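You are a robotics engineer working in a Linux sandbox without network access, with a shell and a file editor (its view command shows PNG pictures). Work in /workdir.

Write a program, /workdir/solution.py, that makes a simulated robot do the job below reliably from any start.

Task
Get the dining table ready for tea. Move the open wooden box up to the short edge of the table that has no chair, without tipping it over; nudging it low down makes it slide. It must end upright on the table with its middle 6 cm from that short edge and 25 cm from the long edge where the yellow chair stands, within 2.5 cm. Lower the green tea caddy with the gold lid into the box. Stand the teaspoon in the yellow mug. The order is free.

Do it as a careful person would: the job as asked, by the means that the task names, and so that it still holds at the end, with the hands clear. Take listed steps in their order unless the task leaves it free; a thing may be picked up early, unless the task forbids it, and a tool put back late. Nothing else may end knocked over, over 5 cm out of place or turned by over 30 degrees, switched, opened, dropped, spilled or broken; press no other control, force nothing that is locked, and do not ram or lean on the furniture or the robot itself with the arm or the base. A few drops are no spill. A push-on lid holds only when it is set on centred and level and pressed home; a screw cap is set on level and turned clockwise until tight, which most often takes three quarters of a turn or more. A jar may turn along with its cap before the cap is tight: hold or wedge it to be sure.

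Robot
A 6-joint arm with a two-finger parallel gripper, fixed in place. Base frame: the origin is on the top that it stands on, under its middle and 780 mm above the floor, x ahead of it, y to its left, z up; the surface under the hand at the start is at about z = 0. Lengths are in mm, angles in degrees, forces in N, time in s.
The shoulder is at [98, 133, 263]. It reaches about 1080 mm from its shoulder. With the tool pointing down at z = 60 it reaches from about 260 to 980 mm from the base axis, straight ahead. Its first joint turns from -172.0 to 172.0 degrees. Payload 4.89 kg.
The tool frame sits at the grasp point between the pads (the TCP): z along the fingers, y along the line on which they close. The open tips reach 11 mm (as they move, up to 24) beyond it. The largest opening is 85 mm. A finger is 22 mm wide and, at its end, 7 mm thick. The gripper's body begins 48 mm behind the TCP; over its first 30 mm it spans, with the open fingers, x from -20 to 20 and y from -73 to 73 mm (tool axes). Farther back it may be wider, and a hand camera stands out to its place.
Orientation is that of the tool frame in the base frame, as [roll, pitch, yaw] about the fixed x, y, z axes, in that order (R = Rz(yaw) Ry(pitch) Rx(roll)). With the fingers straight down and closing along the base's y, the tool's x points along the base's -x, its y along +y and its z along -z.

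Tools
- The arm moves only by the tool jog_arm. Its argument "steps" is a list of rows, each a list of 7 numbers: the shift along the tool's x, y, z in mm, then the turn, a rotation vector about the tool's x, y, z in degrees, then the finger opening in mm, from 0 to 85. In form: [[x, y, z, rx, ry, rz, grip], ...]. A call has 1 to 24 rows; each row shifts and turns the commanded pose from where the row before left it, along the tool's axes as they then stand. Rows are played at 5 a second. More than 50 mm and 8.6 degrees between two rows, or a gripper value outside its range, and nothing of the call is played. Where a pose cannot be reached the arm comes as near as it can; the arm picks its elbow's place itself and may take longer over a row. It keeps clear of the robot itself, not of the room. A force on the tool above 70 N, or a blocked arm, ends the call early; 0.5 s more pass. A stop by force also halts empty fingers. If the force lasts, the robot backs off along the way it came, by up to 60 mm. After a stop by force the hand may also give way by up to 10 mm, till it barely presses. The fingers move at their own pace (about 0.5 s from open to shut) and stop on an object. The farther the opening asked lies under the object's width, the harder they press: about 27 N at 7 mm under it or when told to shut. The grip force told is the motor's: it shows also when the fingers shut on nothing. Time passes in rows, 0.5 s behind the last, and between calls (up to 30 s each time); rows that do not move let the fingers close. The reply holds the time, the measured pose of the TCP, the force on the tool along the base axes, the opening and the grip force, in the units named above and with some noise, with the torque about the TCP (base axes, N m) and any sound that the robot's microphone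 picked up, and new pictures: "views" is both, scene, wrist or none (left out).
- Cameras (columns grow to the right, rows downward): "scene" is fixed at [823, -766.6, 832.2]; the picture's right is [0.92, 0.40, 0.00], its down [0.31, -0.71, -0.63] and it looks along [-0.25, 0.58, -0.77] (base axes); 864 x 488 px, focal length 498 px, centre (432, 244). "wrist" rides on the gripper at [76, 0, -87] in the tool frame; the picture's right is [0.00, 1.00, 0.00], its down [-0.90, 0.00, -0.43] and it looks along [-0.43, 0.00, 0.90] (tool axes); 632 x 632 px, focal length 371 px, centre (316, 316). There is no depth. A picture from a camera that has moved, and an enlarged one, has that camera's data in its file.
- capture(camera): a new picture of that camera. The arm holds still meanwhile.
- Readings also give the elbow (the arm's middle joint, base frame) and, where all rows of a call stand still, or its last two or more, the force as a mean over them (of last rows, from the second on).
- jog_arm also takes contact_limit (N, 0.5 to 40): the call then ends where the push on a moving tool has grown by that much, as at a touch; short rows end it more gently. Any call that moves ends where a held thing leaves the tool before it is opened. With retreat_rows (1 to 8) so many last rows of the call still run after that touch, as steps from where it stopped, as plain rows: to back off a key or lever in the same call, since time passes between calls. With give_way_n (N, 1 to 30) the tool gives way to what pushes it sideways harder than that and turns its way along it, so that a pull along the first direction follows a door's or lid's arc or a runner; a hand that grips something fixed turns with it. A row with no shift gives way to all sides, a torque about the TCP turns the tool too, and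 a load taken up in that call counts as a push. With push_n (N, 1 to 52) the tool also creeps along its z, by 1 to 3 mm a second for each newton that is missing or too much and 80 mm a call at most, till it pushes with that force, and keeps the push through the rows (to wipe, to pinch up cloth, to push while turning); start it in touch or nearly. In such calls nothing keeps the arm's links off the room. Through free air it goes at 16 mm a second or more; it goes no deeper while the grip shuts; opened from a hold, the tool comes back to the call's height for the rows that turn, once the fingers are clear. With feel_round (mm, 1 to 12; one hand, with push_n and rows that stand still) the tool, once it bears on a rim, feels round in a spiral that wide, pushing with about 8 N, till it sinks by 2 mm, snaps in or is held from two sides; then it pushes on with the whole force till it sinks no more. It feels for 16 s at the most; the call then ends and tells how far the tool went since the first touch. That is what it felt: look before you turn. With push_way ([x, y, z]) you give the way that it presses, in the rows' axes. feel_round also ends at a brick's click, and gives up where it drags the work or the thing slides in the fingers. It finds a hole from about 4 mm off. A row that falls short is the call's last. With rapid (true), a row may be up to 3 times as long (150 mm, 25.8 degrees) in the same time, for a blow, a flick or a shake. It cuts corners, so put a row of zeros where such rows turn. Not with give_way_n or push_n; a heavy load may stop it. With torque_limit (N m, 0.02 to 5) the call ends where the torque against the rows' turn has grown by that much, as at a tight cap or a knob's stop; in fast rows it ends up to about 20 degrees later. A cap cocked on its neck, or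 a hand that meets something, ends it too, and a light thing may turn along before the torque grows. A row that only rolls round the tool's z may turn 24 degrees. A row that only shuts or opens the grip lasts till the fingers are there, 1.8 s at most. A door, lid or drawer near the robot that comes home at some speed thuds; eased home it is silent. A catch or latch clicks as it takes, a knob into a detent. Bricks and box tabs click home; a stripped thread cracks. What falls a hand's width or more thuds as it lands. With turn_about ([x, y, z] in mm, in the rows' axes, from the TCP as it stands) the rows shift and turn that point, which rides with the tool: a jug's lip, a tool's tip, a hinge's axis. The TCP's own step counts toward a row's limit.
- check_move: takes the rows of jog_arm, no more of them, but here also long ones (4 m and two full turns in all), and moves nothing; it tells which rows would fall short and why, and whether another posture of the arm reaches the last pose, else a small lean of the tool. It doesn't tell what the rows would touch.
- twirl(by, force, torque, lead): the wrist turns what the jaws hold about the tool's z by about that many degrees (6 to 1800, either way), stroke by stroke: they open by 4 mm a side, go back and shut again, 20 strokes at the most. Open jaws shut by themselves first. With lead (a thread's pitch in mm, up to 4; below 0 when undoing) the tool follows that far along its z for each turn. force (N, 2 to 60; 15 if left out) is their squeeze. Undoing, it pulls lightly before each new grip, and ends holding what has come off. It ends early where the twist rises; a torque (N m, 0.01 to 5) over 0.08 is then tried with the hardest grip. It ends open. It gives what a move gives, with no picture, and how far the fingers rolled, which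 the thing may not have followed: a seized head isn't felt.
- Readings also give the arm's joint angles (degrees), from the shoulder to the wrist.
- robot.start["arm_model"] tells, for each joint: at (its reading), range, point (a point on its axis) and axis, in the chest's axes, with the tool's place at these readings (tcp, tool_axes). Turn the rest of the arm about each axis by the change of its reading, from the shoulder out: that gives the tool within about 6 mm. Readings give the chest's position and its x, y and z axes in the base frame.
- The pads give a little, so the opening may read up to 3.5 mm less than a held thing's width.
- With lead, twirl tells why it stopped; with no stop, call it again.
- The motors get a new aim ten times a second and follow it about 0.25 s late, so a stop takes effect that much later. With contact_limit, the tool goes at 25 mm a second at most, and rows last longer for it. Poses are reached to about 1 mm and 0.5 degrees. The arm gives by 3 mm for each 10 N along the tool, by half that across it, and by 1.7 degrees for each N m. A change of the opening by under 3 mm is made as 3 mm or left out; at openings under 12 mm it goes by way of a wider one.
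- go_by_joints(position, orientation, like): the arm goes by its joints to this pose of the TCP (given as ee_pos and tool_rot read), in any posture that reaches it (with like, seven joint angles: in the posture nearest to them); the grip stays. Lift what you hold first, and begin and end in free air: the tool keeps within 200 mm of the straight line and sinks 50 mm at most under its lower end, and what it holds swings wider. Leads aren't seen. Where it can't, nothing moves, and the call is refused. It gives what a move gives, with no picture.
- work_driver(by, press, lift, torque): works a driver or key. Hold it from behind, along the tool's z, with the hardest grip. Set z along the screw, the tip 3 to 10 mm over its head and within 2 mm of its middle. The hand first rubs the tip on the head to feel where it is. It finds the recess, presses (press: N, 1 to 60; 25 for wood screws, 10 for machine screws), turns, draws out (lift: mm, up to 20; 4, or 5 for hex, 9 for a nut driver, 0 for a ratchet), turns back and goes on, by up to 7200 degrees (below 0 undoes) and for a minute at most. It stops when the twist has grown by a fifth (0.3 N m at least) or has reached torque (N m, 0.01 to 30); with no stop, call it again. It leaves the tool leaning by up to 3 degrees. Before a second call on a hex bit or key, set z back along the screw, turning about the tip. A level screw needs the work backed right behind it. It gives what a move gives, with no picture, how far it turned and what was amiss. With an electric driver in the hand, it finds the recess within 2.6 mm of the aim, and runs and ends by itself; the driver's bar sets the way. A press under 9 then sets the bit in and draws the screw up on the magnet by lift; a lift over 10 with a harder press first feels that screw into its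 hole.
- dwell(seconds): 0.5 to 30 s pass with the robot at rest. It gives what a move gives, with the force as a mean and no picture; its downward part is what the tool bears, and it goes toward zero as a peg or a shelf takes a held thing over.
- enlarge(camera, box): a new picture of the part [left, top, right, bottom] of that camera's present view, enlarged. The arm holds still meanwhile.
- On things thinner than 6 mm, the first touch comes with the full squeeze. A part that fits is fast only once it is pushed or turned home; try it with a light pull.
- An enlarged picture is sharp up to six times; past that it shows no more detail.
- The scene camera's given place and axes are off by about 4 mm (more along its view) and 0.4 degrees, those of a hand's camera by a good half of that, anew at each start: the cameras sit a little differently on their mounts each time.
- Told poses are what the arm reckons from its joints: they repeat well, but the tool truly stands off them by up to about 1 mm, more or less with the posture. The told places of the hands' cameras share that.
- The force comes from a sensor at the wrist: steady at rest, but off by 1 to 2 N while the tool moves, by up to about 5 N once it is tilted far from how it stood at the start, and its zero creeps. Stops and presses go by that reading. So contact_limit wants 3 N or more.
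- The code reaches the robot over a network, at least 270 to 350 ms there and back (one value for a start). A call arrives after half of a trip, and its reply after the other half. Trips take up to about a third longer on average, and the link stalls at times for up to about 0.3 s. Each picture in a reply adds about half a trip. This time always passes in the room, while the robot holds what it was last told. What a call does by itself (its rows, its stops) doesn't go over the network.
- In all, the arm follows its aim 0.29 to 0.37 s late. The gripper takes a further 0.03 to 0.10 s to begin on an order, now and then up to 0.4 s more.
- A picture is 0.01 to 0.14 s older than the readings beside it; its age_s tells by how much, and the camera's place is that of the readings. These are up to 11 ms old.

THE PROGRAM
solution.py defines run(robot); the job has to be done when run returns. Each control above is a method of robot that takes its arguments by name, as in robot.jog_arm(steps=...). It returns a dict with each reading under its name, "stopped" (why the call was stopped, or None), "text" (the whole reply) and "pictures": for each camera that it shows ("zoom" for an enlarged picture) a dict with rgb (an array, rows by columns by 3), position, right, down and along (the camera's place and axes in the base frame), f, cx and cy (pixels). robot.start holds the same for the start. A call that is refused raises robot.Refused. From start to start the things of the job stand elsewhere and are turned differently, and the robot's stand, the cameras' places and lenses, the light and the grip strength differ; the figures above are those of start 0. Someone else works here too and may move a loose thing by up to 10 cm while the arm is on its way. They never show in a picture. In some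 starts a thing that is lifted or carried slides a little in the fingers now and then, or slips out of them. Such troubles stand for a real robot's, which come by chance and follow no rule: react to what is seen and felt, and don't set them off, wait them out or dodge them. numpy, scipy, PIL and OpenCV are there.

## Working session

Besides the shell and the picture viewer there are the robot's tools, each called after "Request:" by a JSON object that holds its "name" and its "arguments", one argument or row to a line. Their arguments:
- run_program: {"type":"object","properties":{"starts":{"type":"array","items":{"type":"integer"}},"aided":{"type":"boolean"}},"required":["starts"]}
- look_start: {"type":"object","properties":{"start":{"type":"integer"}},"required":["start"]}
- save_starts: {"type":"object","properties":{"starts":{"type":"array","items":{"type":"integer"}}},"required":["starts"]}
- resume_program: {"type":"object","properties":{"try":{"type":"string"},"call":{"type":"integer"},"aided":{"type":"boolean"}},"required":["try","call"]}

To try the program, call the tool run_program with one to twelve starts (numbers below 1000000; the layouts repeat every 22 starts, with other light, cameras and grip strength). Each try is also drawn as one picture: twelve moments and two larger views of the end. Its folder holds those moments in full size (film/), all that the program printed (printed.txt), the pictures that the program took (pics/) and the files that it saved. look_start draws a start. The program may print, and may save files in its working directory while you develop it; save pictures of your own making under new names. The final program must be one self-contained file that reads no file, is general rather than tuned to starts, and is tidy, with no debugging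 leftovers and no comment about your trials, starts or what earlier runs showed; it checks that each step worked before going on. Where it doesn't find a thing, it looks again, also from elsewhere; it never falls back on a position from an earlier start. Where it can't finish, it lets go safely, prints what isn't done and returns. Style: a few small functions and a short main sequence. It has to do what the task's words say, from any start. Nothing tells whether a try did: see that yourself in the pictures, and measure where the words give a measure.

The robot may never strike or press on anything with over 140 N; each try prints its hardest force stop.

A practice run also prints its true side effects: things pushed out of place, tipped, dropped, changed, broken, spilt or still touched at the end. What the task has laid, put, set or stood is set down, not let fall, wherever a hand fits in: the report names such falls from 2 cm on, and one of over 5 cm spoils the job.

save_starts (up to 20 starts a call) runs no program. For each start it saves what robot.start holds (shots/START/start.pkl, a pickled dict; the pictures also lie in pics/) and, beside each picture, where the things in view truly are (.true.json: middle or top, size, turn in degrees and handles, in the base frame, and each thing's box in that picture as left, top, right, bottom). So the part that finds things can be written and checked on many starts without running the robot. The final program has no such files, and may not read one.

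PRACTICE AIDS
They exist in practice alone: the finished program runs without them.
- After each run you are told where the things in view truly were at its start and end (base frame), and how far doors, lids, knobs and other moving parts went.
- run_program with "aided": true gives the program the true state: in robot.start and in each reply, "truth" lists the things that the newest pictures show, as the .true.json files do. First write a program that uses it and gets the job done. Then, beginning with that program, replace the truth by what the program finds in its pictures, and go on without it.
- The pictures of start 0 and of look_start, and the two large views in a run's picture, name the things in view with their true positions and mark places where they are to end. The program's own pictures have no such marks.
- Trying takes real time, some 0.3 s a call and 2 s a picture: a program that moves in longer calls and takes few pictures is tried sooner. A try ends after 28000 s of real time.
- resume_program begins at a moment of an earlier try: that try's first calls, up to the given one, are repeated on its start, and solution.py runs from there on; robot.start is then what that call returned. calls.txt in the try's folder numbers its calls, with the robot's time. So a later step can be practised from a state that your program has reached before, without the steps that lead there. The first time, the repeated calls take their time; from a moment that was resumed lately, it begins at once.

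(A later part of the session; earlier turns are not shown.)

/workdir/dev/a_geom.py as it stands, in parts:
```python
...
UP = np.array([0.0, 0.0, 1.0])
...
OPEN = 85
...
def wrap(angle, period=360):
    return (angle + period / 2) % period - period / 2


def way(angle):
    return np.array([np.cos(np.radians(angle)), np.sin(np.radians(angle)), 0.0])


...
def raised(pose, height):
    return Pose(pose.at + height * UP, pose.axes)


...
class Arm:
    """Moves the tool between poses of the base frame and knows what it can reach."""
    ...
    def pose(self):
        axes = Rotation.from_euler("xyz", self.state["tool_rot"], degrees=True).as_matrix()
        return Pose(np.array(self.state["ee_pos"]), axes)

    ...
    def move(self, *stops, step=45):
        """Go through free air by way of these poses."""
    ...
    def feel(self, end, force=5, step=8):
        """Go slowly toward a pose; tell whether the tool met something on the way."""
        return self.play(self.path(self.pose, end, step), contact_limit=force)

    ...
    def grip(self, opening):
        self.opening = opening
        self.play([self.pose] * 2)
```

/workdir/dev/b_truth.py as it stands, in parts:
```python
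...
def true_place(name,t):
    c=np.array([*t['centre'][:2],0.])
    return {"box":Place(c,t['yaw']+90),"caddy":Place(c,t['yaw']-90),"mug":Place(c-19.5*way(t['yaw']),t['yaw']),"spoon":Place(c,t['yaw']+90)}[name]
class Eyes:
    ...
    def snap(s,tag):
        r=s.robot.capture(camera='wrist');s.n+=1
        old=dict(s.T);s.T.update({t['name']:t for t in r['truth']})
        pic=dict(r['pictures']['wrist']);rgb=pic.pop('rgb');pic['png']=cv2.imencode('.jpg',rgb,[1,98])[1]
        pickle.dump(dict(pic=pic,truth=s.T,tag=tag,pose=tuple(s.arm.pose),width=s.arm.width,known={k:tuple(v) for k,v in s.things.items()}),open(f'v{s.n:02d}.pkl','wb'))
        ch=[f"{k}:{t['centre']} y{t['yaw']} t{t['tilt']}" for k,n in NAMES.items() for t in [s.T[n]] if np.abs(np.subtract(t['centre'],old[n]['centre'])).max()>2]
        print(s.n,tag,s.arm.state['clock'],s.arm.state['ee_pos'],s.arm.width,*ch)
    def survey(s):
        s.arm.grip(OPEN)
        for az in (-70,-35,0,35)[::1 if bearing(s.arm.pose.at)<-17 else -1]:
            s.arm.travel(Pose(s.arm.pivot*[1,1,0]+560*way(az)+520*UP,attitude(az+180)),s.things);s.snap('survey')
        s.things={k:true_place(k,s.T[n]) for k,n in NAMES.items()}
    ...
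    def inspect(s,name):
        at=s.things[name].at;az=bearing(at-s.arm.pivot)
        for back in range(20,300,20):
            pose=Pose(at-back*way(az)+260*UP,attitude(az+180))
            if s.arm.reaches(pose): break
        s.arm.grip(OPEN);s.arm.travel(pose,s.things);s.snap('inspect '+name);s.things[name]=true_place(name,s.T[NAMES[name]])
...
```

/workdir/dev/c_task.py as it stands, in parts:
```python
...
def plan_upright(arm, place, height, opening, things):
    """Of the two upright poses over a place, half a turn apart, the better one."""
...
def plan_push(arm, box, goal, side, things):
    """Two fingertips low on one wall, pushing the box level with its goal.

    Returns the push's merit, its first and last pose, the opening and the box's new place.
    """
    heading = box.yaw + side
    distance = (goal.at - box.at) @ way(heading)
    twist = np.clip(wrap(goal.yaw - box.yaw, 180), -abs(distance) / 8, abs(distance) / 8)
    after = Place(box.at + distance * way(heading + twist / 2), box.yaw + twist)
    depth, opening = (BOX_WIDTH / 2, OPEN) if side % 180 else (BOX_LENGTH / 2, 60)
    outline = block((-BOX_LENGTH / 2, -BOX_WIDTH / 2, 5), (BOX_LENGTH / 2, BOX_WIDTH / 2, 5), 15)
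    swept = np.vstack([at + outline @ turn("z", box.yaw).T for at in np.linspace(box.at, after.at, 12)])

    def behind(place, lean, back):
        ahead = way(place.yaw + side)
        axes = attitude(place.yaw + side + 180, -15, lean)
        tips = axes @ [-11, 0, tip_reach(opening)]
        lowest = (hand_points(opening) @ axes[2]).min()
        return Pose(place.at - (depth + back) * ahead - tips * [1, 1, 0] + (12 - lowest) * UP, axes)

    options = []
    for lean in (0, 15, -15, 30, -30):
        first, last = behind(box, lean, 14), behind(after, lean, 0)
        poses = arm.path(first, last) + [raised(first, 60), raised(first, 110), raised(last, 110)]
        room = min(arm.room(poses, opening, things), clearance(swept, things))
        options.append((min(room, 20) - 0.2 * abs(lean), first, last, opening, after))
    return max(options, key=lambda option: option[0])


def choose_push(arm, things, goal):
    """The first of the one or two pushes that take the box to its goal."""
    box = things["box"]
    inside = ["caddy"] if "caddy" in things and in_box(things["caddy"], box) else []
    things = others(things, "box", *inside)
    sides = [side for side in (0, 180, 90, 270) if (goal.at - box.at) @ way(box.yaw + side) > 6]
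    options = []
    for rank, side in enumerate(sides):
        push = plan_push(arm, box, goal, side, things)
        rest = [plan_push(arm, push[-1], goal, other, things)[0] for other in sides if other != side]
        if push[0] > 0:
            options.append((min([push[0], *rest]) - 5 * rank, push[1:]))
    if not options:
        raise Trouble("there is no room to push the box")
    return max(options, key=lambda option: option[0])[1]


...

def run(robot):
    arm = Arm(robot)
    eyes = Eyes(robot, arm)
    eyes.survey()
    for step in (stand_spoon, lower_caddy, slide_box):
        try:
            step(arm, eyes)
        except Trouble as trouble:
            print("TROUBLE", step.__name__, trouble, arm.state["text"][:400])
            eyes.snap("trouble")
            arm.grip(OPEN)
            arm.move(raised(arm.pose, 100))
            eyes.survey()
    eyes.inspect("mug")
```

Request:
{"name": "run_program", "arguments": {
  "starts": [1,8,11,21],
  "aided": true
}}

```text
start 1: the program ran to its end; ended at 156 s after 73 calls; force stops 0; side effects: none; picture: runs/007_start1/film.png
truly, at the start (base frame, mm): wooden tea box middle [588.0, -498.0, 43.0], turned -45.0 degrees; dining table top [258.0, 39.0, 0.0], turned -47.0 degrees; green tea caddy middle [308.0, -474.0, 48.0], turned 19.0 degrees; teaspoon middle [506.0, -344.0, 6.0], turned 75.0 degrees; yellow mug middle [777.0, -98.0, 46.0], turned -45.0 degrees; green tea caddy lid middle [308.0, -475.0, 100.0], turned to -0.0 degrees (shut 0.0, open 110.0)
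truly, at the end (base frame, mm): wooden tea box middle [544.0, -587.0, 43.0], turned -46.0 degrees; dining table top [258.0, 39.0, 0.0], turned -47.0 degrees; green tea caddy middle [544.0, -588.0, 54.0], turned 43.0 degrees; teaspoon middle [420.0, -371.0, 6.0], turned 78.0 degrees; yellow mug middle [777.0, -98.0, 46.0], turned -45.0 degrees
truly, parts that move: green tea caddy lid turns from 0 (shut) to 110 (open) degrees: -0 at the start, -0 to 0.3 on the way, -0 at the end
1 survey 5.0 [251.6, -526.4, 520.3] 85.3
2 survey 8.8 [518.7, -320.5, 520.2] 85.3
3 survey 12.7 [619.0, 0.1, 519.3] 85.3
4 survey 16.6 [519.0, 321.1, 519.7] 85.3
5 inspect mug 22.6 [742.8, -82.6, 260.3] 85.3
6 stayed spoon 28.4 [539.5, -353.2, 142.5] 31.9
7 stayed spoon 35.5 [538.7, -353.1, 36.6] 31.9 spoon:[420.0, -371.0, 6.0] y78.0 t0
TROUBLE stand_spoon the way down to the spoon has changed clock: 35.5
ee_pos: [538.7, -353.1, 36.6]
tool_rot: [179.9, -0.2, 164.7]
contact_force: [1.4, 0.3, 0.7]
wrist_torque: [-0.05, 0.2, 0.01]
grip_width: 31.9
finger_force: 0.0
joint angles: [-49.4, 37.3, 0.0, 108.0, 145.1, 90.1, -34.1]
elbow: [233.1, -191.0, 601.0]
joints allow a turn about the tool's z of: [210.0, -140.0]
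chest position: [-0.0, -0.0, 262.9]
chest axes: [[1.0, 0.0, 0.0], [0.0, 1.0, 0.
8 trouble 35.5 [538.7, -353.1, 36.6] 31.9
9 survey 45.8 [250.7, -526.4, 520.2] 84.7
10 survey 49.5 [518.5, -319.9, 519.2] 84.7
11 survey 53.4 [619.6, 0.1, 520.1] 84.7
12 survey 57.3 [517.3, 320.6, 520.7] 84.7
13 inspect box 64.9 [572.9, -485.2, 262.4] 84.7
14 inspect caddy 69.9 [299.3, -455.2, 260.7] 84.7
15 stayed caddy 74.2 [307.5, -474.1, 145.0] 84.7
16 stayed caddy 79.7 [308.1, -473.8, 75.4] 84.7
17 stayed box 88.4 [587.6, -499.1, 186.6] 75.7 caddy:[588.0, -500.0, 158.0] y44.0 t0
18 inspect box 102.4 [573.6, -484.8, 260.1] 85.3 caddy:[588.0, -499.0, 54.0] y45.0 t0
19 stayed box 108.9 [679.5, -406.3, 143.0] 60.3
20 inspect box 128.9 [507.4, -547.8, 260.4] 85.3 box:[522.0, -564.0, 43.0] y-46.0 t0 caddy:[522.0, -565.0, 54.0] y44.0 t0
21 stayed box 133.6 [465.5, -505.0, 135.2] 85.3
22 inspect box 149.3 [531.9, -571.1, 259.7] 85.3 box:[544.0, -587.0, 43.0] y-46.0 t0 caddy:[544.0, -588.0, 54.0] y43.0 t0
23 inspect mug 155.4 [742.7, -80.9, 260.1] 85.3

start 8: the program ran to its end; ended at 168 s after 72 calls; force stops 0; side effects: none; picture: runs/007_start8/film.png
truly, at the start (base frame, mm): wooden tea box middle [651.0, -325.0, 43.0], turned -45.0 degrees; dining table top [293.0, 74.0, 0.0], turned -47.0 degrees; green tea caddy middle [382.0, -376.0, 48.0], turned -102.0 degrees; teaspoon middle [962.0, -139.0, 6.0], turned -41.0 degrees; yellow mug middle [812.0, -63.0, 46.0], turned -45.0 degrees; green tea caddy lid middle [381.0, -376.0, 100.0], turned to -0.0 degrees (shut 0.0, open 110.0)
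truly, at the end (base frame, mm): wooden tea box middle [577.0, -553.0, 43.0], turned -46.0 degrees; dining table top [293.0, 74.0, 0.0], turned -47.0 degrees; green tea caddy middle [580.0, -553.0, 54.0], turned -136.0 degrees; teaspoon middle [816.0, -50.0, 65.0], turned 47.0 degrees; yellow mug middle [812.0, -63.0, 46.0], turned -45.0 degrees
truly, parts that move: green tea caddy lid turns from 0 (shut) to 110 (open) degrees: -0 at the start, -0 to 1.7 on the way, -0 at the end
1 survey 4.9 [251.7, -525.7, 520.1] 85.2
2 survey 8.6 [519.0, -322.4, 521.3] 85.2
3 survey 12.4 [619.2, -0.0, 518.7] 85.2
4 survey 16.1 [517.3, 320.9, 518.4] 85.2
5 inspect mug 22.1 [779.6, -48.4, 260.6] 85.2
6 stayed spoon 29.6 [931.6, -174.5, 146.1] 31.6
7 stayed spoon 36.6 [931.1, -174.5, 39.5] 31.6
8 stayed mug 51.0 [807.1, -48.9, 234.9] 10.8 spoon:[810.0, -49.0, 184.0] y86.0 t70
9 stayed mug 56.5 [806.5, -50.1, 140.3] 10.8 spoon:[810.0, -50.0, 90.0] y86.0 t70
10 inspect box 69.6 [633.6, -315.3, 260.4] 85.2 spoon:[816.0, -50.0, 65.0] y47.0 t72
11 inspect caddy 74.4 [369.2, -359.6, 260.5] 85.2
12 stayed caddy 79.1 [381.5, -376.2, 144.8] 85.2
13 stayed caddy 84.5 [381.8, -376.0, 74.5] 85.2
14 stayed box 93.1 [650.7, -324.5, 186.6] 75.2 caddy:[652.0, -325.0, 159.0] y-135.0 t2
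15 inspect box 106.6 [633.2, -316.2, 260.0] 85.2 caddy:[654.0, -325.0, 54.0] y-135.0 t0
16 stayed box 113.5 [742.6, -233.5, 143.4] 60.4
17 inspect box 138.0 [486.7, -458.1, 260.2] 85.2 box:[499.0, -473.0, 43.0] y-46.0 t0 caddy:[503.0, -473.0, 54.0] y-136.0 t0
18 stayed box 142.4 [441.7, -413.2, 135.6] 85.2
19 inspect box 161.0 [564.1, -539.3, 259.9] 85.2 box:[577.0, -553.0, 43.0] y-46.0 t0 caddy:[580.0, -553.0, 54.0] y-136.0 t0
20 inspect mug 166.9 [776.3, -47.7, 260.3] 85.2

start 11: the program ran to its end; ended at 193 s after 81 calls; force stops 0; side effects: none; picture: runs/007_start11/film.png
truly, at the start (base frame, mm): wooden tea box middle [649.0, -273.0, 43.0], turned -45.0 degrees; dining table top [364.0, 74.0, 0.0], turned -46.0 degrees; green tea caddy middle [456.0, -292.0, 48.0], turned 116.0 degrees; teaspoon middle [794.0, -385.0, 6.0], turned -127.0 degrees; yellow mug middle [883.0, -62.0, 46.0], turned -45.0 degrees; green tea caddy lid middle [457.0, -291.0, 100.0], turned to -0.0 degrees (shut 0.0, open 110.0); coaster middle [333.0, 55.0, 4.0], turned -45.0 degrees
truly, at the end (base frame, mm): wooden tea box middle [651.0, -548.0, 43.0], turned -46.0 degrees; dining table top [364.0, 74.0, 0.0], turned -46.0 degrees; green tea caddy middle [651.0, -548.0, 54.0], turned 44.0 degrees; teaspoon middle [888.0, -50.0, 65.0], turned 82.0 degrees; yellow mug middle [883.0, -62.0, 46.0], turned -45.0 degrees
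truly, parts that move: green tea caddy lid turns from 0 (shut) to 110 (open) degrees: -0 at the start, -0 to 0.3 on the way, -0 at the end
1 survey 4.7 [517.8, 321.4, 519.6] 85.2
2 survey 8.5 [619.4, -0.5, 520.8] 85.2
3 survey 12.2 [518.2, -320.6, 520.6] 85.2
4 survey 15.8 [250.8, -525.0, 520.5] 85.2
5 inspect mug 22.9 [850.7, -49.4, 261.0] 85.2
6 stayed spoon 30.6 [762.5, -363.5, 145.5] 31.6
7 stayed spoon 37.5 [762.9, -362.7, 38.6] 31.6
8 stayed mug 51.4 [874.0, -49.4, 227.6] 10.4 spoon:[880.0, -49.0, 186.0] y86.0 t70
9 stayed mug 57.0 [875.0, -48.3, 131.1] 10.4 spoon:[881.0, -48.0, 90.0] y85.0 t70
10 inspect box 70.4 [630.2, -264.3, 260.4] 85.2 spoon:[888.0, -50.0, 65.0] y82.0 t63
11 inspect caddy 74.8 [440.5, -280.4, 260.3] 85.2
12 stayed caddy 80.1 [455.3, -292.1, 144.9] 85.2
13 stayed caddy 85.5 [456.1, -292.1, 75.0] 85.2
14 stayed box 93.6 [649.2, -272.5, 185.3] 75.7 caddy:[649.0, -272.0, 158.0] y45.0 t0
15 inspect box 107.0 [630.4, -264.3, 260.4] 85.2 caddy:[650.0, -273.0, 54.0] y45.0 t0
16 stayed box 113.7 [745.6, -186.4, 159.3] 60.5
17 inspect box 137.6 [494.2, -396.3, 260.5] 85.2 box:[508.0, -409.0, 43.0] y-47.0 t0 caddy:[509.0, -409.0, 54.0] y44.0 t0
18 stayed box 143.8 [412.0, -497.2, 143.3] 60.5
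19 inspect box 159.9 [497.9, -391.5, 260.4] 85.2 box:[513.0, -404.0, 43.0] y-46.0 t0 caddy:[514.0, -404.0, 54.0] y44.0 t0
20 stayed box 164.2 [455.5, -344.3, 136.0] 85.2
21 inspect box 186.3 [637.2, -534.6, 259.5] 85.2 box:[651.0, -548.0, 43.0] y-46.0 t0 caddy:[651.0, -548.0, 54.0] y44.0 t0
22 inspect mug 192.3 [847.4, -46.3, 261.9] 85.2

start 21: the program crashed; ended at 69 s after 35 calls; force stops 0; side effects: none; picture: runs/007_start21/film.png
truly, at the start (base frame, mm): wooden tea box middle [857.0, -436.0, 43.0], turned -45.0 degrees; dining table top [400.0, 39.0, 0.0], turned -47.0 degrees; green tea caddy middle [361.0, -571.0, 48.0], turned -121.0 degrees; teaspoon middle [761.0, -260.0, 6.0], turned 101.0 degrees; yellow mug middle [918.0, -98.0, 46.0], turned -45.0 degrees; green tea caddy lid middle [361.0, -570.0, 100.0], turned to -0.0 degrees (shut 0.0, open 110.0)
truly, at the end (base frame, mm): wooden tea box middle [857.0, -436.0, 43.0], turned -45.0 degrees; dining table top [400.0, 39.0, 0.0], turned -47.0 degrees; green tea caddy middle [361.0, -571.0, 48.0], turned -121.0 degrees; teaspoon middle [923.0, -87.0, 65.0], turned 70.0 degrees; yellow mug middle [918.0, -98.0, 46.0], turned -45.0 degrees
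truly, parts that move: green tea caddy lid turns from 0 (shut) to 110 (open) degrees: -0 at the start, -0 to -0 on the way, -0 at the end
1 survey 4.8 [251.4, -526.4, 520.4] 85.2
2 survey 8.5 [518.9, -321.4, 520.7] 85.2
3 survey 12.2 [620.8, 0.3, 519.1] 85.2
4 survey 15.9 [518.9, 321.5, 520.9] 85.2
5 inspect mug 22.1 [883.7, -82.9, 259.1] 85.2
6 stayed spoon 27.0 [807.2, -250.2, 146.0] 32.0
7 stayed spoon 33.9 [806.9, -251.1, 38.5] 32.0
8 stayed mug 45.8 [911.8, -84.2, 234.5] 10.9 spoon:[915.0, -85.0, 183.0] y84.0 t70
9 stayed mug 51.2 [912.2, -85.6, 140.6] 10.9 spoon:[916.0, -86.0, 90.0] y84.0 t70
10 inspect box 64.3 [821.3, -416.8, 260.7] 85.2 spoon:[923.0, -87.0, 65.0] y70.0 t65
TROUBLE lower_caddy the caddy cannot be handled there clock: 64.3
ee_pos: [821.3, -416.8, 260.7]
tool_rot: [180.0, 0.1, 151.2]
contact_force: [-0.5, 1.4, -1.0]
mean force: [-1.01, 0.89, -0.09]
wrist_torque: [-0.2, -0.07, 0.0]
grip_width: 85.2
finger_force: 0.1
joint angles: [-37.6, 59.4, 0.0, 27.2, 86.7, 90.0, -8.8]
elbow: [353.9, -218.0, 478.9]
joints allow a turn about the tool's z of: [180.0, -160.0]
chest position: [0.1, -0.1, 263.0]
chest axes: 
11 trouble 64.3 [821.3, -416.8, 260.7] 85.2
Traceback (most recent call last):
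  File "solution.py", line 510, in run
    step(arm, eyes)
    ~~~~^^^^^^^^^^^
  File "solution.py", line 400, in lower_caddy
    plan_caddy_drop(arm, eyes.things)
    ~~~~~~~~~~~~~~~^^^^^^^^^^^^^^^^^^
  File "solution.py", line 372, in plan_caddy_drop
    return plan_upright(arm, Place(box.at, box.yaw + 90), CADDY_HOLD + BOX_WALL, OPEN,
  File "solution.py", line 365, in plan_upright
    raise Trouble("the caddy cannot be handled there")
<run_path>.Trouble: the caddy cannot be handled there

During handling of the above exception, another exception occurred:

Traceback (most recent call last):
  File "solution.py", line 515, in run
    arm.move(raised(arm.pose, 100))
    ~~~~~~~~^^^^^^^^^^^^^^^^^^^^^^^
  File "solution.py", line 208, in move
    raise Trouble("the arm fell short of its aim")
<run_path>.Trouble: the arm fell short of its aim
```

```bash
cd /workdir; python3 - <<'E'
s=open('dev/c_task.py').read()
s=s.replace('''    distance = (goal.at - box.at) @ way(heading)
    twist = np.clip(wrap(goal.yaw - box.yaw, 180), -abs(distance) / 8, abs(distance) / 8)
''','''    most = abs((goal.at - box.at) @ way(heading)) / 8
    twist = np.clip(wrap(goal.yaw - box.yaw, 180), -most, most)
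    distance = (goal.at - box.at) @ way(heading + twist)
''')
s=s.replace("way(box.yaw + side) > 6]","way(box.yaw + side) > 7]")
s=s[:s.index("def run(robot)")]+'''def run(robot):
    arm = Arm(robot)
    eyes = Eyes(robot, arm)
    eyes.survey()
    todo = [stand_spoon, lower_caddy, slide_box]
    for step in todo * 3:
        if step not in todo: continue
        try:
            step(arm, eyes)
            todo.remove(step)
        except Trouble as trouble:
            print("TROUBLE", step.__name__, trouble, arm.state["clock"], arm.state["ee_pos"], arm.width, arm.state["stopped"])
            eyes.snap("trouble")
            arm.grip(max(arm.opening, 32) if arm.width < 50 else OPEN)
            if arm.pose.at[2] < 200: arm.move(raised(arm.pose, 200 - arm.pose.at[2]))
            eyes.survey()
    eyes.inspect("mug")
'''
open('dev/c_task.py','w').write(s)
s=open('dev/b_truth.py').read()
s=s.replace("s.arm.width,*ch)","s.arm.width,*ch,file=open('log.txt','a'))")
open('dev/b_truth.py','w').write(s)
E
cat dev/a_geom.py dev/b_truth.py dev/c_task.py > solution.py; ls runs/007_start8
```

```text
calls.txt
film
film.png
pics
printed.txt
solution.py
v01.pkl
v02.pkl
v03.pkl
v04.pkl
v05.pkl
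v06.pkl
v07.pkl
v08.pkl
v09.pkl
v10.pkl
v11.pkl
v12.pkl
v13.pkl
v14.pkl
v15.pkl
v16.pkl
v17.pkl
v18.pkl
v19.pkl
v20.pkl
```

Request:
{"name": "run_program", "arguments": {
  "starts": [0,2,3,4,5,6,9,10,12,13,14,21],
  "aided": true
}}

```text
start 0: the program ran to its end; ended at 155 s after 72 calls; force stops 0; side effects: none; picture: runs/008_start0/film.png
truly, at the start (base frame, mm): wooden tea box middle [588.0, -522.0, 43.0], turned -45.0 degrees; dining table top [329.0, 39.0, 0.0], turned -47.0 degrees; green tea caddy middle [473.0, -334.0, 48.0], turned 128.0 degrees; teaspoon middle [839.0, -362.0, 6.0], turned 162.0 degrees; yellow mug middle [848.0, -98.0, 46.0], turned -45.0 degrees; green tea caddy lid middle [473.0, -334.0, 100.0], turned to -0.0 degrees (shut 0.0, open 110.0); coaster middle [298.0, 19.0, 4.0], turned -45.0 degrees
truly, at the end (base frame, mm): wooden tea box middle [615.0, -586.0, 43.0], turned -46.0 degrees; dining table top [329.0, 39.0, 0.0], turned -47.0 degrees; green tea caddy middle [616.0, -587.0, 54.0], turned -136.0 degrees; teaspoon middle [857.0, -87.0, 67.0], turned 84.0 degrees; yellow mug middle [848.0, -98.0, 46.0], turned -45.0 degrees
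truly, parts that move: green tea caddy lid turns from 0 (shut) to 110 (open) degrees: -0 at the start, -0 to 0.2 on the way, -0 at the end

start 2: the program ran to its end; ended at 154 s after 72 calls; force stops 0; side effects: none; picture: runs/008_start2/film.png
truly, at the start (base frame, mm): wooden tea box middle [625.0, -469.0, 43.0], turned -45.0 degrees; dining table top [293.0, 74.0, 0.0], turned -46.0 degrees; green tea caddy middle [385.0, -479.0, 48.0], turned -128.0 degrees; teaspoon middle [782.0, -314.0, 6.0], turned -173.0 degrees; yellow mug middle [812.0, -62.0, 46.0], turned -45.0 degrees
truly, at the end (base frame, mm): wooden tea box middle [578.0, -550.0, 43.0], turned -46.0 degrees; dining table top [293.0, 74.0, 0.0], turned -46.0 degrees; green tea caddy middle [579.0, -549.0, 54.0], turned -136.0 degrees; teaspoon middle [815.0, -50.0, 64.0], turned 70.0 degrees; yellow mug middle [812.0, -62.0, 46.0], turned -45.0 degrees
truly, parts that move: green tea caddy lid turns from 0 (shut) to 110 (open) degrees: -0 at the start, -0 to 0.1 on the way, -0 at the end

start 3: the program ran to its end; ended at 166 s after 73 calls; force stops 0; side effects: none; picture: runs/008_start3/film.png
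truly, at the start (base frame, mm): wooden tea box middle [460.0, -544.0, 43.0], turned -45.0 degrees; dining table top [293.0, 74.0, 0.0], turned -47.0 degrees; green tea caddy middle [301.0, -496.0, 48.0], turned -10.0 degrees; teaspoon middle [589.0, -274.0, 6.0], turned -66.0 degrees; yellow mug middle [812.0, -63.0, 46.0], turned -45.0 degrees; green tea caddy lid middle [301.0, -497.0, 100.0], turned to -0.0 degrees (shut 0.0, open 110.0)
truly, at the end (base frame, mm): wooden tea box middle [579.0, -551.0, 43.0], turned -46.0 degrees; green tea caddy middle [579.0, -552.0, 54.0], turned 44.0 degrees; teaspoon middle [806.0, -51.0, 60.0], turned 87.0 degrees; yellow mug middle [812.0, -63.0, 46.0], turned -45.0 degrees
truly, parts that move: green tea caddy lid turns from 0 (shut) to 110 (open) degrees: -0 at the start, -0 to 0.1 on the way, -0 at the end

start 4: the program ran to its end; ended at 161 s after 74 calls; force stops 0; side effects: none; picture: runs/008_start4/film.png
truly, at the start (base frame, mm): wooden tea box middle [619.0, -409.0, 43.0], turned -45.0 degrees; green tea caddy middle [360.0, -572.0, 48.0], turned -145.0 degrees; teaspoon middle [883.0, -324.0, 6.0], turned -114.0 degrees; yellow mug middle [848.0, -98.0, 46.0], turned -45.0 degrees; green tea caddy lid middle [359.0, -572.0, 100.0], turned to -0.0 degrees (shut 0.0, open 110.0)
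truly, at the end (base frame, mm): wooden tea box middle [616.0, -586.0, 43.0], turned -46.0 degrees; green tea caddy middle [617.0, -584.0, 54.0], turned -136.0 degrees; teaspoon middle [851.0, -86.0, 64.0], turned 83.0 degrees; yellow mug middle [848.0, -98.0, 46.0], turned -45.0 degrees
truly, parts that move: green tea caddy lid turns from 0 (shut) to 110 (open) degrees: -0 at the start, -0 to 0.2 on the way, -0 at the end

start 5: the program ran to its end; ended at 166 s after 72 calls; force stops 0; side effects: none; picture: runs/008_start5/film.png
truly, at the start (base frame, mm): wooden tea box middle [503.0, -295.0, 43.0], turned -45.0 degrees; dining table top [329.0, 110.0, 0.0], turned -47.0 degrees; green tea caddy middle [416.0, -566.0, 48.0], turned 75.0 degrees; teaspoon middle [762.0, -290.0, 6.0], turned 144.0 degrees; yellow mug middle [848.0, -27.0, 46.0], turned -45.0 degrees; green tea caddy lid middle [416.0, -566.0, 100.0], turned to -0.0 degrees (shut 0.0, open 110.0)
truly, at the end (base frame, mm): wooden tea box middle [615.0, -515.0, 43.0], turned -47.0 degrees; dining table top [329.0, 110.0, 0.0], turned -47.0 degrees; green tea caddy middle [615.0, -514.0, 54.0], turned 43.0 degrees; teaspoon middle [854.0, -17.0, 65.0], turned 83.0 degrees; yellow mug middle [848.0, -27.0, 46.0], turned -45.0 degrees
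truly, parts that move: green tea caddy lid turns from 0 (shut) to 110 (open) degrees: -0 at the start, -0 to 0.2 on the way, -0 at the end

start 6: the program ran to its end; ended at 163 s after 72 calls; force stops 0; side effects: none; picture: runs/008_start6/film.png
truly, at the start (base frame, mm): wooden tea box middle [493.0, -579.0, 43.0], turned -45.0 degrees; dining table top [364.0, 4.0, 0.0], turned -46.0 degrees; green tea caddy middle [311.0, -589.0, 48.0], turned 150.0 degrees; teaspoon middle [729.0, -425.0, 6.0], turned 94.0 degrees; yellow mug middle [883.0, -133.0, 46.0], turned -45.0 degrees; coaster middle [333.0, -16.0, 4.0], turned -45.0 degrees
truly, at the end (base frame, mm): wooden tea box middle [649.0, -622.0, 43.0], turned -46.0 degrees; dining table top [364.0, 4.0, 0.0], turned -46.0 degrees; green tea caddy middle [648.0, -623.0, 54.0], turned -136.0 degrees; teaspoon middle [887.0, -123.0, 65.0], turned 97.0 degrees; yellow mug middle [883.0, -133.0, 46.0], turned -45.0 degrees
truly, parts that move: green tea caddy lid turns from 0 (shut) to 110 (open) degrees: -0 at the start, -0 to 0.3 on the way, -0 at the end

start 9: the program ran to its end; ended at 266 s after 136 calls; force stops 0; side effects: yellow mug was pushed out of place; picture: runs/008_start9/film.png
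truly, at the start (base frame, mm): wooden tea box middle [524.0, -430.0, 43.0], turned -45.0 degrees; dining table top [364.0, 74.0, 0.0], turned -46.0 degrees; green tea caddy middle [394.0, -541.0, 48.0], turned -121.0 degrees; teaspoon middle [584.0, -164.0, 6.0], turned 20.0 degrees; yellow mug middle [883.0, -62.0, 46.0], turned -45.0 degrees
truly, at the end (base frame, mm): wooden tea box middle [970.0, -126.0, 43.0], turned -59.0 degrees; dining table top [364.0, 74.0, 0.0], turned -46.0 degrees; green tea caddy middle [867.0, -236.0, 48.0], turned -159.0 degrees; teaspoon middle [899.0, -41.0, 65.0], turned 124.0 degrees; yellow mug middle [903.0, -55.0, 46.0], turned -6.0 degrees; green tea caddy lid middle [876.0, -262.0, 134.0], turned to 68.5 degrees (shut 0.0, open 110.0)
truly, parts that move: green tea caddy lid turns from 0 (shut) to 110 (open) degrees: -0 at the start, -0 to 80.7 on the way, 68.5 at the end
TROUBLE lower_caddy the box keeps moving 99.7 [855.0, -195.1, 186.1] 76.4 None
TROUBLE slide_box there is no room to push the box 128.4 [930.7, -120.1, 261.0] 85.3 None
TROUBLE lower_caddy the caddy cannot be handled there 155.8 [929.0, -119.4, 258.1] 85.3 None
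TROUBLE slide_box there is no room to push the box 183.4 [930.1, -121.5, 257.5] 85.3 None
TROUBLE lower_caddy the caddy cannot be handled there 210.5 [928.4, -118.2, 257.7] 85.3 None
TROUBLE slide_box there is no room to push the box 237.9 [931.4, -121.3, 262.2] 85.3 None

start 10: the program ran to its end; ended at 155 s after 72 calls; force stops 0; side effects: none; picture: runs/008_start10/film.png
truly, at the start (base frame, mm): wooden tea box middle [687.0, -481.0, 43.0], turned -45.0 degrees; dining table top [329.0, 39.0, 0.0], turned -46.0 degrees; green tea caddy middle [306.0, -540.0, 48.0], turned 70.0 degrees; teaspoon middle [701.0, -275.0, 6.0], turned 103.0 degrees; yellow mug middle [848.0, -98.0, 46.0], turned -45.0 degrees
truly, at the end (base frame, mm): wooden tea box middle [616.0, -586.0, 43.0], turned -46.0 degrees; dining table top [329.0, 39.0, 0.0], turned -46.0 degrees; green tea caddy middle [616.0, -585.0, 54.0], turned 43.0 degrees; teaspoon middle [852.0, -86.0, 64.0], turned 84.0 degrees; yellow mug middle [848.0, -98.0, 46.0], turned -45.0 degrees
truly, parts that move: green tea caddy lid turns from 0 (shut) to 110 (open) degrees: -0 at the start, -0 to 0.3 on the way, -0 at the end

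start 12: the program ran to its end; ended at 166 s after 76 calls; force stops 0; side effects: none; picture: runs/008_start12/film.png
truly, at the start (base frame, mm): wooden tea box middle [697.0, -374.0, 43.0], turned -45.0 degrees; dining table top [329.0, 110.0, 0.0], turned -46.0 degrees; green tea caddy middle [393.0, -230.0, 48.0], turned -32.0 degrees; teaspoon middle [927.0, -167.0, 6.0], turned -102.0 degrees; yellow mug middle [848.0, -27.0, 46.0], turned -45.0 degrees; green tea caddy lid middle [392.0, -230.0, 100.0], turned to -0.0 degrees (shut 0.0, open 110.0)
truly, at the end (base frame, mm): wooden tea box middle [613.0, -516.0, 43.0], turned -46.0 degrees; dining table top [329.0, 110.0, 0.0], turned -46.0 degrees; green tea caddy middle [613.0, -516.0, 54.0], turned 44.0 degrees; teaspoon middle [847.0, -13.0, 62.0], turned 84.0 degrees; yellow mug middle [848.0, -27.0, 46.0], turned -45.0 degrees
truly, parts that move: green tea caddy lid turns from 0 (shut) to 110 (open) degrees: -0 at the start, -0 to 0.3 on the way, -0 at the end

start 13: the program ran to its end; ended at 201 s after 93 calls; force stops 0; side effects: none; picture: runs/008_start13/film.png
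truly, at the start (base frame, mm): wooden tea box middle [534.0, -590.0, 43.0], turned -45.0 degrees; dining table top [364.0, 74.0, 0.0], turned -46.0 degrees; green tea caddy middle [432.0, -499.0, 48.0], turned 124.0 degrees; teaspoon middle [645.0, -191.0, 6.0], turned 177.0 degrees; yellow mug middle [883.0, -62.0, 46.0], turned -45.0 degrees; green tea caddy lid middle [432.0, -499.0, 100.0], turned to -0.0 degrees (shut 0.0, open 110.0)
truly, at the end (base frame, mm): wooden tea box middle [650.0, -551.0, 43.0], turned -46.0 degrees; dining table top [364.0, 74.0, 0.0], turned -46.0 degrees; green tea caddy middle [648.0, -551.0, 54.0], turned -136.0 degrees; teaspoon middle [888.0, -49.0, 65.0], turned 79.0 degrees; yellow mug middle [883.0, -62.0, 46.0], turned -45.0 degrees
truly, parts that move: green tea caddy lid turns from 0 (shut) to 110 (open) degrees: -0 at the start, -0 to 0.1 on the way, -0 at the end
TROUBLE stand_spoon the way down to the spoon has changed 35.9 [648.0, -144.7, 40.2] 31.9 None

start 14: the program ran to its end; ended at 211 s after 97 calls; force stops 0; side effects: none; picture: runs/008_start14/film.png
truly, at the start (base frame, mm): wooden tea box middle [536.0, -387.0, 43.0], turned -45.0 degrees; dining table top [364.0, 4.0, 0.0], turned -46.0 degrees; green tea caddy middle [490.0, -712.0, 48.0], turned -88.0 degrees; teaspoon middle [638.0, -122.0, 6.0], turned 59.0 degrees; yellow mug middle [883.0, -133.0, 46.0], turned -45.0 degrees; coaster middle [333.0, -16.0, 4.0], turned -45.0 degrees
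truly, at the end (base frame, mm): wooden tea box middle [650.0, -620.0, 43.0], turned -47.0 degrees; dining table top [364.0, 4.0, 0.0], turned -46.0 degrees; green tea caddy middle [654.0, -620.0, 54.0], turned -137.0 degrees; teaspoon middle [889.0, -122.0, 65.0], turned 84.0 degrees; yellow mug middle [883.0, -133.0, 46.0], turned -45.0 degrees
truly, parts that move: green tea caddy lid turns from 0 (shut) to 110 (open) degrees: -0 at the start, -0 to 0.2 on the way, -0 at the end
TROUBLE stand_spoon the arm was stopped (stopped in row 11: the held thing left the tool; the commanded pose is now the measured one) 45.2 [850.6, -124.1, 217.7] 0.0 stopped in row 11: the held thing left the tool; the commanded pose is now the measured one

start 21: the program crashed; ended at 40 s after 22 calls; force stops 0; side effects: none; picture: runs/008_start21/film.png
truly, at the start (base frame, mm): wooden tea box middle [857.0, -436.0, 43.0], turned -45.0 degrees; dining table top [400.0, 39.0, 0.0], turned -47.0 degrees; green tea caddy middle [361.0, -571.0, 48.0], turned -121.0 degrees; teaspoon middle [761.0, -260.0, 6.0], turned 101.0 degrees; yellow mug middle [918.0, -98.0, 46.0], turned -45.0 degrees; green tea caddy lid middle [361.0, -570.0, 100.0], turned to -0.0 degrees (shut 0.0, open 110.0)
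truly, at the end (base frame, mm): wooden tea box middle [857.0, -436.0, 43.0], turned -45.0 degrees; dining table top [400.0, 39.0, 0.0], turned -47.0 degrees; green tea caddy middle [361.0, -571.0, 48.0], turned -121.0 degrees; teaspoon middle [742.0, -306.0, 6.0], turned 117.0 degrees; yellow mug middle [918.0, -98.0, 46.0], turned -45.0 degrees
truly, parts that move: green tea caddy lid turns from 0 (shut) to 110 (open) degrees: -0 at the start, -0 to -0 on the way, -0 at the end
TROUBLE stand_spoon the way down to the spoon has changed 33.9 [807.1, -251.8, 40.0] 32.0 None
Traceback (most recent call last):
  File "solution.py", line 513, in run
    step(arm, eyes)
    ~~~~^^^^^^^^^^^
  File "solution.py", line 333, in stand_spoon
    tilt = pick_spoon(arm, eyes)
  File "solution.py", line 318, in pick_spoon
    raise Trouble("the way down to the spoon has changed")
<run_path>.Trouble: the way down to the spoon has changed

During handling of the above exception, another exception occurred:

Traceback (most recent call last):
  File "solution.py", line 520, in run
    eyes.survey()
    ~~~~~~~~~~~^^
  File "solution.py", line 253, in survey
    s.arm.travel(Pose(s.arm.pivot*[1,1,0]+560*way(az)+520*UP,attitude(az+180)),s.things);s.snap('survey')
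    ~~~~~~~~~~~~^^^^^^^^^^^^^^^^^^^^^^^^^^^^^^^^^^^^^^^^^^^^^^^^^^^^^^^^^^^^^^^^^^^^^^^^
  File "solution.py", line 225, in travel
    raise Trouble("there is no free way for the arm")
<run_path>.Trouble: there is no free way for the arm
```

```bash
cd /workdir; sed -n '9,22p' runs/008_start9/log.txt; echo; sed -n '6,10p' runs/008_start13/log.txt;echo; sed -n '6,10p' runs/008_start14/log.txt; echo; cat runs/008_start21/log.txt | tail -3; grep -h "stayed mug" runs/008*/log.txt | cut -d' ' -f 8- | head -30; ls runs/008_start9/film
```

```text
9 stayed mug 53.9 [877.4, -49.1, 139.4] 10.5 spoon:[882.0, -50.0, 90.0] y87.0 t71
10 inspect box 67.8 [510.2, -416.5, 261.2] 84.8 spoon:[889.0, -49.0, 65.0] y80.0 t64
11 inspect caddy 72.2 [383.2, -524.4, 259.6] 84.8
12 stayed caddy 76.6 [393.8, -540.9, 144.6] 84.8
13 stayed caddy 81.9 [393.9, -541.0, 74.5] 84.8
14 stayed box 89.6 [523.6, -430.9, 186.0] 76.4 box:[631.0, -346.0, 43.0] y-49.0 t0 caddy:[534.0, -445.0, 68.0] y-139.0 t30
15 stayed box 93.0 [631.8, -346.0, 184.6] 76.4 box:[741.0, -268.0, 43.0] y-52.0 t0 caddy:[640.0, -361.0, 67.0] y-142.0 t30
16 stayed box 96.4 [741.2, -268.5, 185.8] 76.4 box:[855.0, -196.0, 43.0] y-56.0 t0 caddy:[750.0, -284.0, 68.0] y-146.0 t31
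17 stayed box 99.7 [855.0, -195.1, 186.1] 76.4 box:[970.0, -126.0, 43.0] y-59.0 t0 caddy:[863.0, -212.0, 67.0] y-150.0 t31 mug:[903.0, -55.0, 46.0] y-6.0 t0 spoon:[899.0, -41.0, 65.0] y124.0 t63
18 trouble 99.7 [855.0, -195.1, 186.1] 76.4
19 survey 110.0 [518.7, 320.2, 521.1] 85.3 caddy:[867.0, -236.0, 48.0] y-159.0 t0
20 survey 113.7 [619.9, -0.6, 519.4] 85.3
21 survey 117.3 [520.1, -321.3, 518.9] 85.3
22 survey 121.0 [252.6, -527.5, 521.6] 85.3

6 stayed spoon 28.9 [647.8, -144.1, 146.1] 31.9
7 stayed spoon 35.9 [648.0, -144.7, 40.2] 31.9 spoon:[699.0, -113.0, 6.0] y-179.0 t0
8 trouble 35.9 [648.0, -144.7, 40.2] 31.9
9 survey 46.4 [517.9, 321.0, 519.6] 84.8
10 survey 50.2 [619.8, -0.1, 520.2] 84.8

6 stayed spoon 27.3 [678.6, -146.5, 145.5] 31.4
7 stayed spoon 34.1 [678.8, -146.1, 39.6] 31.4
8 trouble 45.2 [850.6, -124.1, 217.7] 0.0 spoon:[811.0, -74.0, 6.0] y173.0 t0
9 survey 53.6 [519.6, 321.4, 519.9] 85.1
10 survey 57.2 [619.9, -0.6, 520.1] 85.1

6 stayed spoon 27.0 [806.4, -250.6, 146.5] 32.0
7 stayed spoon 33.9 [807.1, -251.8, 40.0] 32.0 spoon:[742.0, -306.0, 6.0] y117.0 t0
8 trouble 33.9 [807.1, -251.8, 40.0] 32.0
10.4 spoon:[851.0, -87.0, 189.0] y84.0 t74
10.4 spoon:[850.0, -85.0, 93.0] y83.0 t74
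10.8 spoon:[845.0, -86.0, 185.0] y84.0 t70
10.8 spoon:[845.0, -86.0, 89.0] y84.0 t70
10.7 spoon:[844.0, -12.0, 183.0] y89.0 t70
10.7 spoon:[845.0, -12.0, 88.0] y89.0 t70
10.8 spoon:[881.0, -50.0, 183.0] y86.0 t70
10.8 spoon:[881.0, -49.0, 89.0] y86.0 t70
10.7 spoon:[882.0, -121.0, 184.0] y82.0 t71
10.7 spoon:[882.0, -120.0, 90.0] y82.0 t71
10.8 spoon:[810.0, -49.0, 181.0] y86.0 t70
10.8 spoon:[810.0, -49.0, 88.0] y86.0 t70
10.8 spoon:[808.0, -50.0, 184.0] y87.0 t70
10.8 spoon:[809.0, -49.0, 88.0] y87.0 t70
10.8 spoon:[845.0, -85.0, 183.0] y84.0 t70
10.8 spoon:[845.0, -85.0, 88.0] y84.0 t70
10.8 spoon:[846.0, -13.0, 186.0] y88.0 t70
10.8 spoon:[847.0, -13.0, 90.0] y88.0 t70
10.8 spoon:[878.0, -120.0, 185.0] y82.0 t70
10.8 spoon:[880.0, -121.0, 89.0] y82.0 t70
10.5 spoon:[881.0, -48.0, 186.0] y87.0 t70
10.5 spoon:[882.0, -50.0, 90.0] y87.0 t71
00_0s.png
01_18s.png
02_36s.png
03_54s.png
04_74s.png
05_96s.png
06_110s.png
07_137s.png
08_164s.png
09_196s.png
10_238s.png
11_266s.png
```

View /workdir/runs/008_start9/film.png

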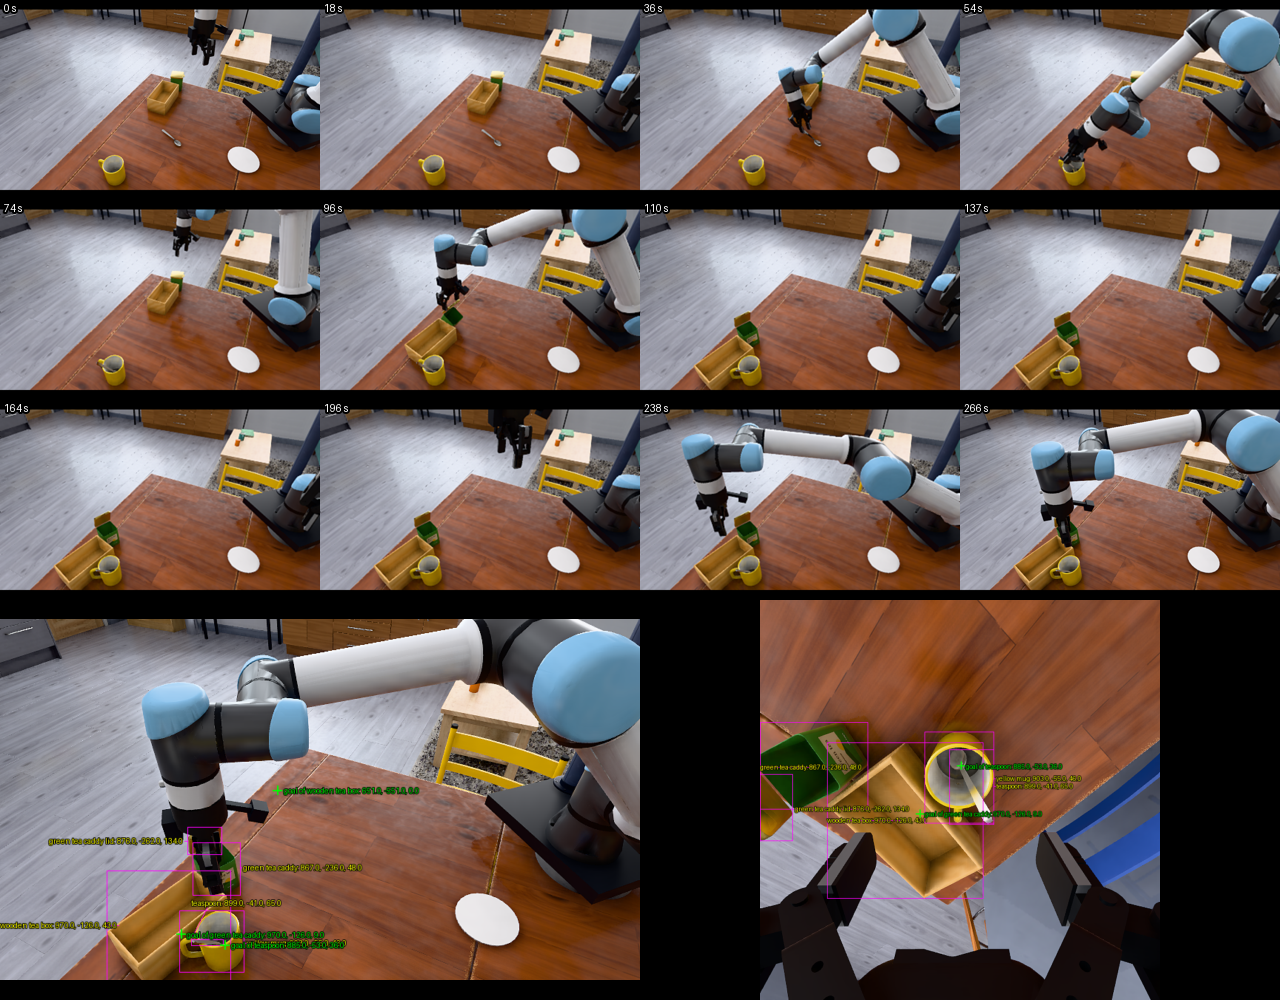

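```bash
cd /workdir; cat > dev/exp2.py <<'E'


def run(robot):
    arm = Arm(robot)
    T={t['name']:t for t in robot.start['truth']}
    c=true_place('caddy',T['green tea caddy'])
    sc=robot.start['pictures']['scene']
    def zoom(P,w):
        D=P-sc['position'];x=sc['cx']+sc['f']*(D@sc['right'])/(D@sc['along']);y=sc['cy']+sc['f']*(D@sc['down'])/(D@sc['along'])
        r=robot.enlarge(camera='scene',box=[int(max(0,x-w)),int(max(0,y-w*.56)),int(min(863,x+w)),int(min(487,y+w*.56))])
        T.update({t['name']:t for t in r['truth']})
        return T['green tea caddy lid']['now'],T['green tea caddy']['tilt'],T['green tea caddy']['foot_top_z']
    for z in (74,73,72,71,70,76,78,82,88):
        c=true_place('caddy',T['green tea caddy'])
        pose=plan_upright(arm,c,z,OPEN,{})
        if arm.pose.at[2]>200: arm.move(raised(pose,200))
        arm.move(raised(pose,45));arm.feel(pose);arm.move(pose);z0=arm.pose.at[2]
        arm.grip(0);s=arm.state
        a=(z,z0,s['ee_pos'][2],s['grip_width'],s['finger_force'],s['contact_force'][2])
        arm.move(raised(pose,15),step=10);robot.dwell(seconds=1)
        b=zoom(pose.at+15*UP,40);w=arm.width
        arm.feel(raised(pose,-4),step=3,force=4);arm.grip(OPEN)
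        arm.move(raised(pose,45));d=zoom(pose.at,80)
        print(a,'lifted',w,b,'after',d)
E
cat dev/a_geom.py dev/b_truth.py dev/c_task.py dev/exp2.py > solution.py
```

```text
(no output)
```

Request:
{"name": "run_program", "arguments": {
  "starts": [9,8],
  "aided": true
}}

```text
start 9: the program crashed; ended at 8 s after 4 calls; force stops 0; side effects: green tea caddy lid is still touched; picture: runs/009_start9/film.png
truly, at the start (base frame, mm): wooden tea box middle [524.0, -430.0, 43.0], turned -45.0 degrees; dining table top [364.0, 74.0, 0.0], turned -46.0 degrees; green tea caddy middle [394.0, -541.0, 48.0], turned -121.0 degrees; teaspoon middle [584.0, -164.0, 6.0], turned 20.0 degrees; yellow mug middle [883.0, -62.0, 46.0], turned -45.0 degrees
truly, at the end (base frame, mm): wooden tea box middle [524.0, -430.0, 43.0], turned -45.0 degrees; dining table top [364.0, 74.0, 0.0], turned -46.0 degrees; green tea caddy middle [421.0, -582.0, 47.0], turned -122.0 degrees; teaspoon middle [584.0, -164.0, 6.0], turned 20.0 degrees; yellow mug middle [883.0, -62.0, 46.0], turned -45.0 degrees; green tea caddy lid middle [421.0, -582.0, 100.0], turned to -0.0 degrees (shut 0.0, open 110.0)
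truly, parts that move: green tea caddy lid turns from 0 (shut) to 110 (open) degrees: -0 at the start, -0 to -0 on the way, -0 at the end
Traceback (most recent call last):
  File "solution.py", line 538, in run
    arm.move(raised(pose,45));arm.feel(pose);arm.move(pose);z0=arm.pose.at[2]
                                             ~~~~~~~~^^^^^^
  File "solution.py", line 208, in move
    raise Trouble("the arm fell short of its aim")
<run_path>.Trouble: the arm fell short of its aim

start 8: the program ran to its end; ended at 162 s after 100 calls; force stops 0; side effects: none; picture: runs/009_start8/film.png
truly, at the start (base frame, mm): wooden tea box middle [651.0, -325.0, 43.0], turned -45.0 degrees; dining table top [293.0, 74.0, 0.0], turned -47.0 degrees; green tea caddy middle [382.0, -376.0, 48.0], turned -102.0 degrees; teaspoon middle [962.0, -139.0, 6.0], turned -41.0 degrees; yellow mug middle [812.0, -63.0, 46.0], turned -45.0 degrees; green tea caddy lid middle [381.0, -376.0, 100.0], turned to -0.0 degrees (shut 0.0, open 110.0)
truly, at the end (base frame, mm): wooden tea box middle [651.0, -325.0, 43.0], turned -45.0 degrees; dining table top [293.0, 74.0, 0.0], turned -47.0 degrees; green tea caddy middle [310.0, -379.0, 48.0], turned -101.0 degrees; teaspoon middle [962.0, -139.0, 6.0], turned -41.0 degrees; yellow mug middle [812.0, -63.0, 46.0], turned -45.0 degrees; green tea caddy lid middle [309.0, -379.0, 100.0], turned to 0.0 degrees (shut 0.0, open 110.0)
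truly, parts that move: green tea caddy lid turns from 0 (shut) to 110 (open) degrees: -0 at the start, -0 to 0.9 on the way, 0 at the end
(74, np.float64(74.0), 74.0, 0.0, 29.6, 0.2) lifted 0.0 (-0.0, 0, [0.0, 95.0]) after (-0.0, 0, [0.0, 95.0])
(73, np.float64(72.8), 73.2, 74.8, 35.9, 0.2) lifted 74.8 (-0.0, 0, [15.0, 110.0]) after (-0.0, 0, [0.0, 95.0])
(72, np.float64(71.6), 72.6, 75.6, 35.8, 2.7) lifted 75.2 (-0.0, 0, [13.0, 109.0]) after (-0.0, 0, [0.0, 95.0])
(71, np.float64(71.1), 72.1, 75.6, 35.2, 3.4) lifted 75.6 (-0.0, 0, [13.0, 108.0]) after (-0.0, 0, [0.0, 95.0])
(70, np.float64(69.6), 71.2, 76.8, 35.7, 2.8) lifted 76.8 (-0.0, 1, [12.0, 107.0]) after (-0.0, 0, [0.0, 95.0])
(76, np.float64(75.9), 76.1, 75.6, 36.7, 0.3) lifted 75.6 (0.0, 0, [15.0, 110.0]) after (-0.0, 0, [0.0, 95.0])
(78, np.float64(77.9), 78.8, 75.2, 36.6, 0.4) lifted 75.6 (0.7, 1, [0.0, 96.0]) after (0.0, 0, [0.0, 95.0])
(82, np.float64(82.1), 82.6, 75.2, 36.9, 0.3) lifted 75.2 (0.9, 1, [13.0, 109.0]) after (-0.0, 0, [0.0, 95.0])
(88, np.float64(88.4), 88.7, 75.6, 36.8, 0.1) lifted 75.6 (0.9, 1, [12.0, 109.0]) after (0.0, 0, [0.0, 95.0])
```

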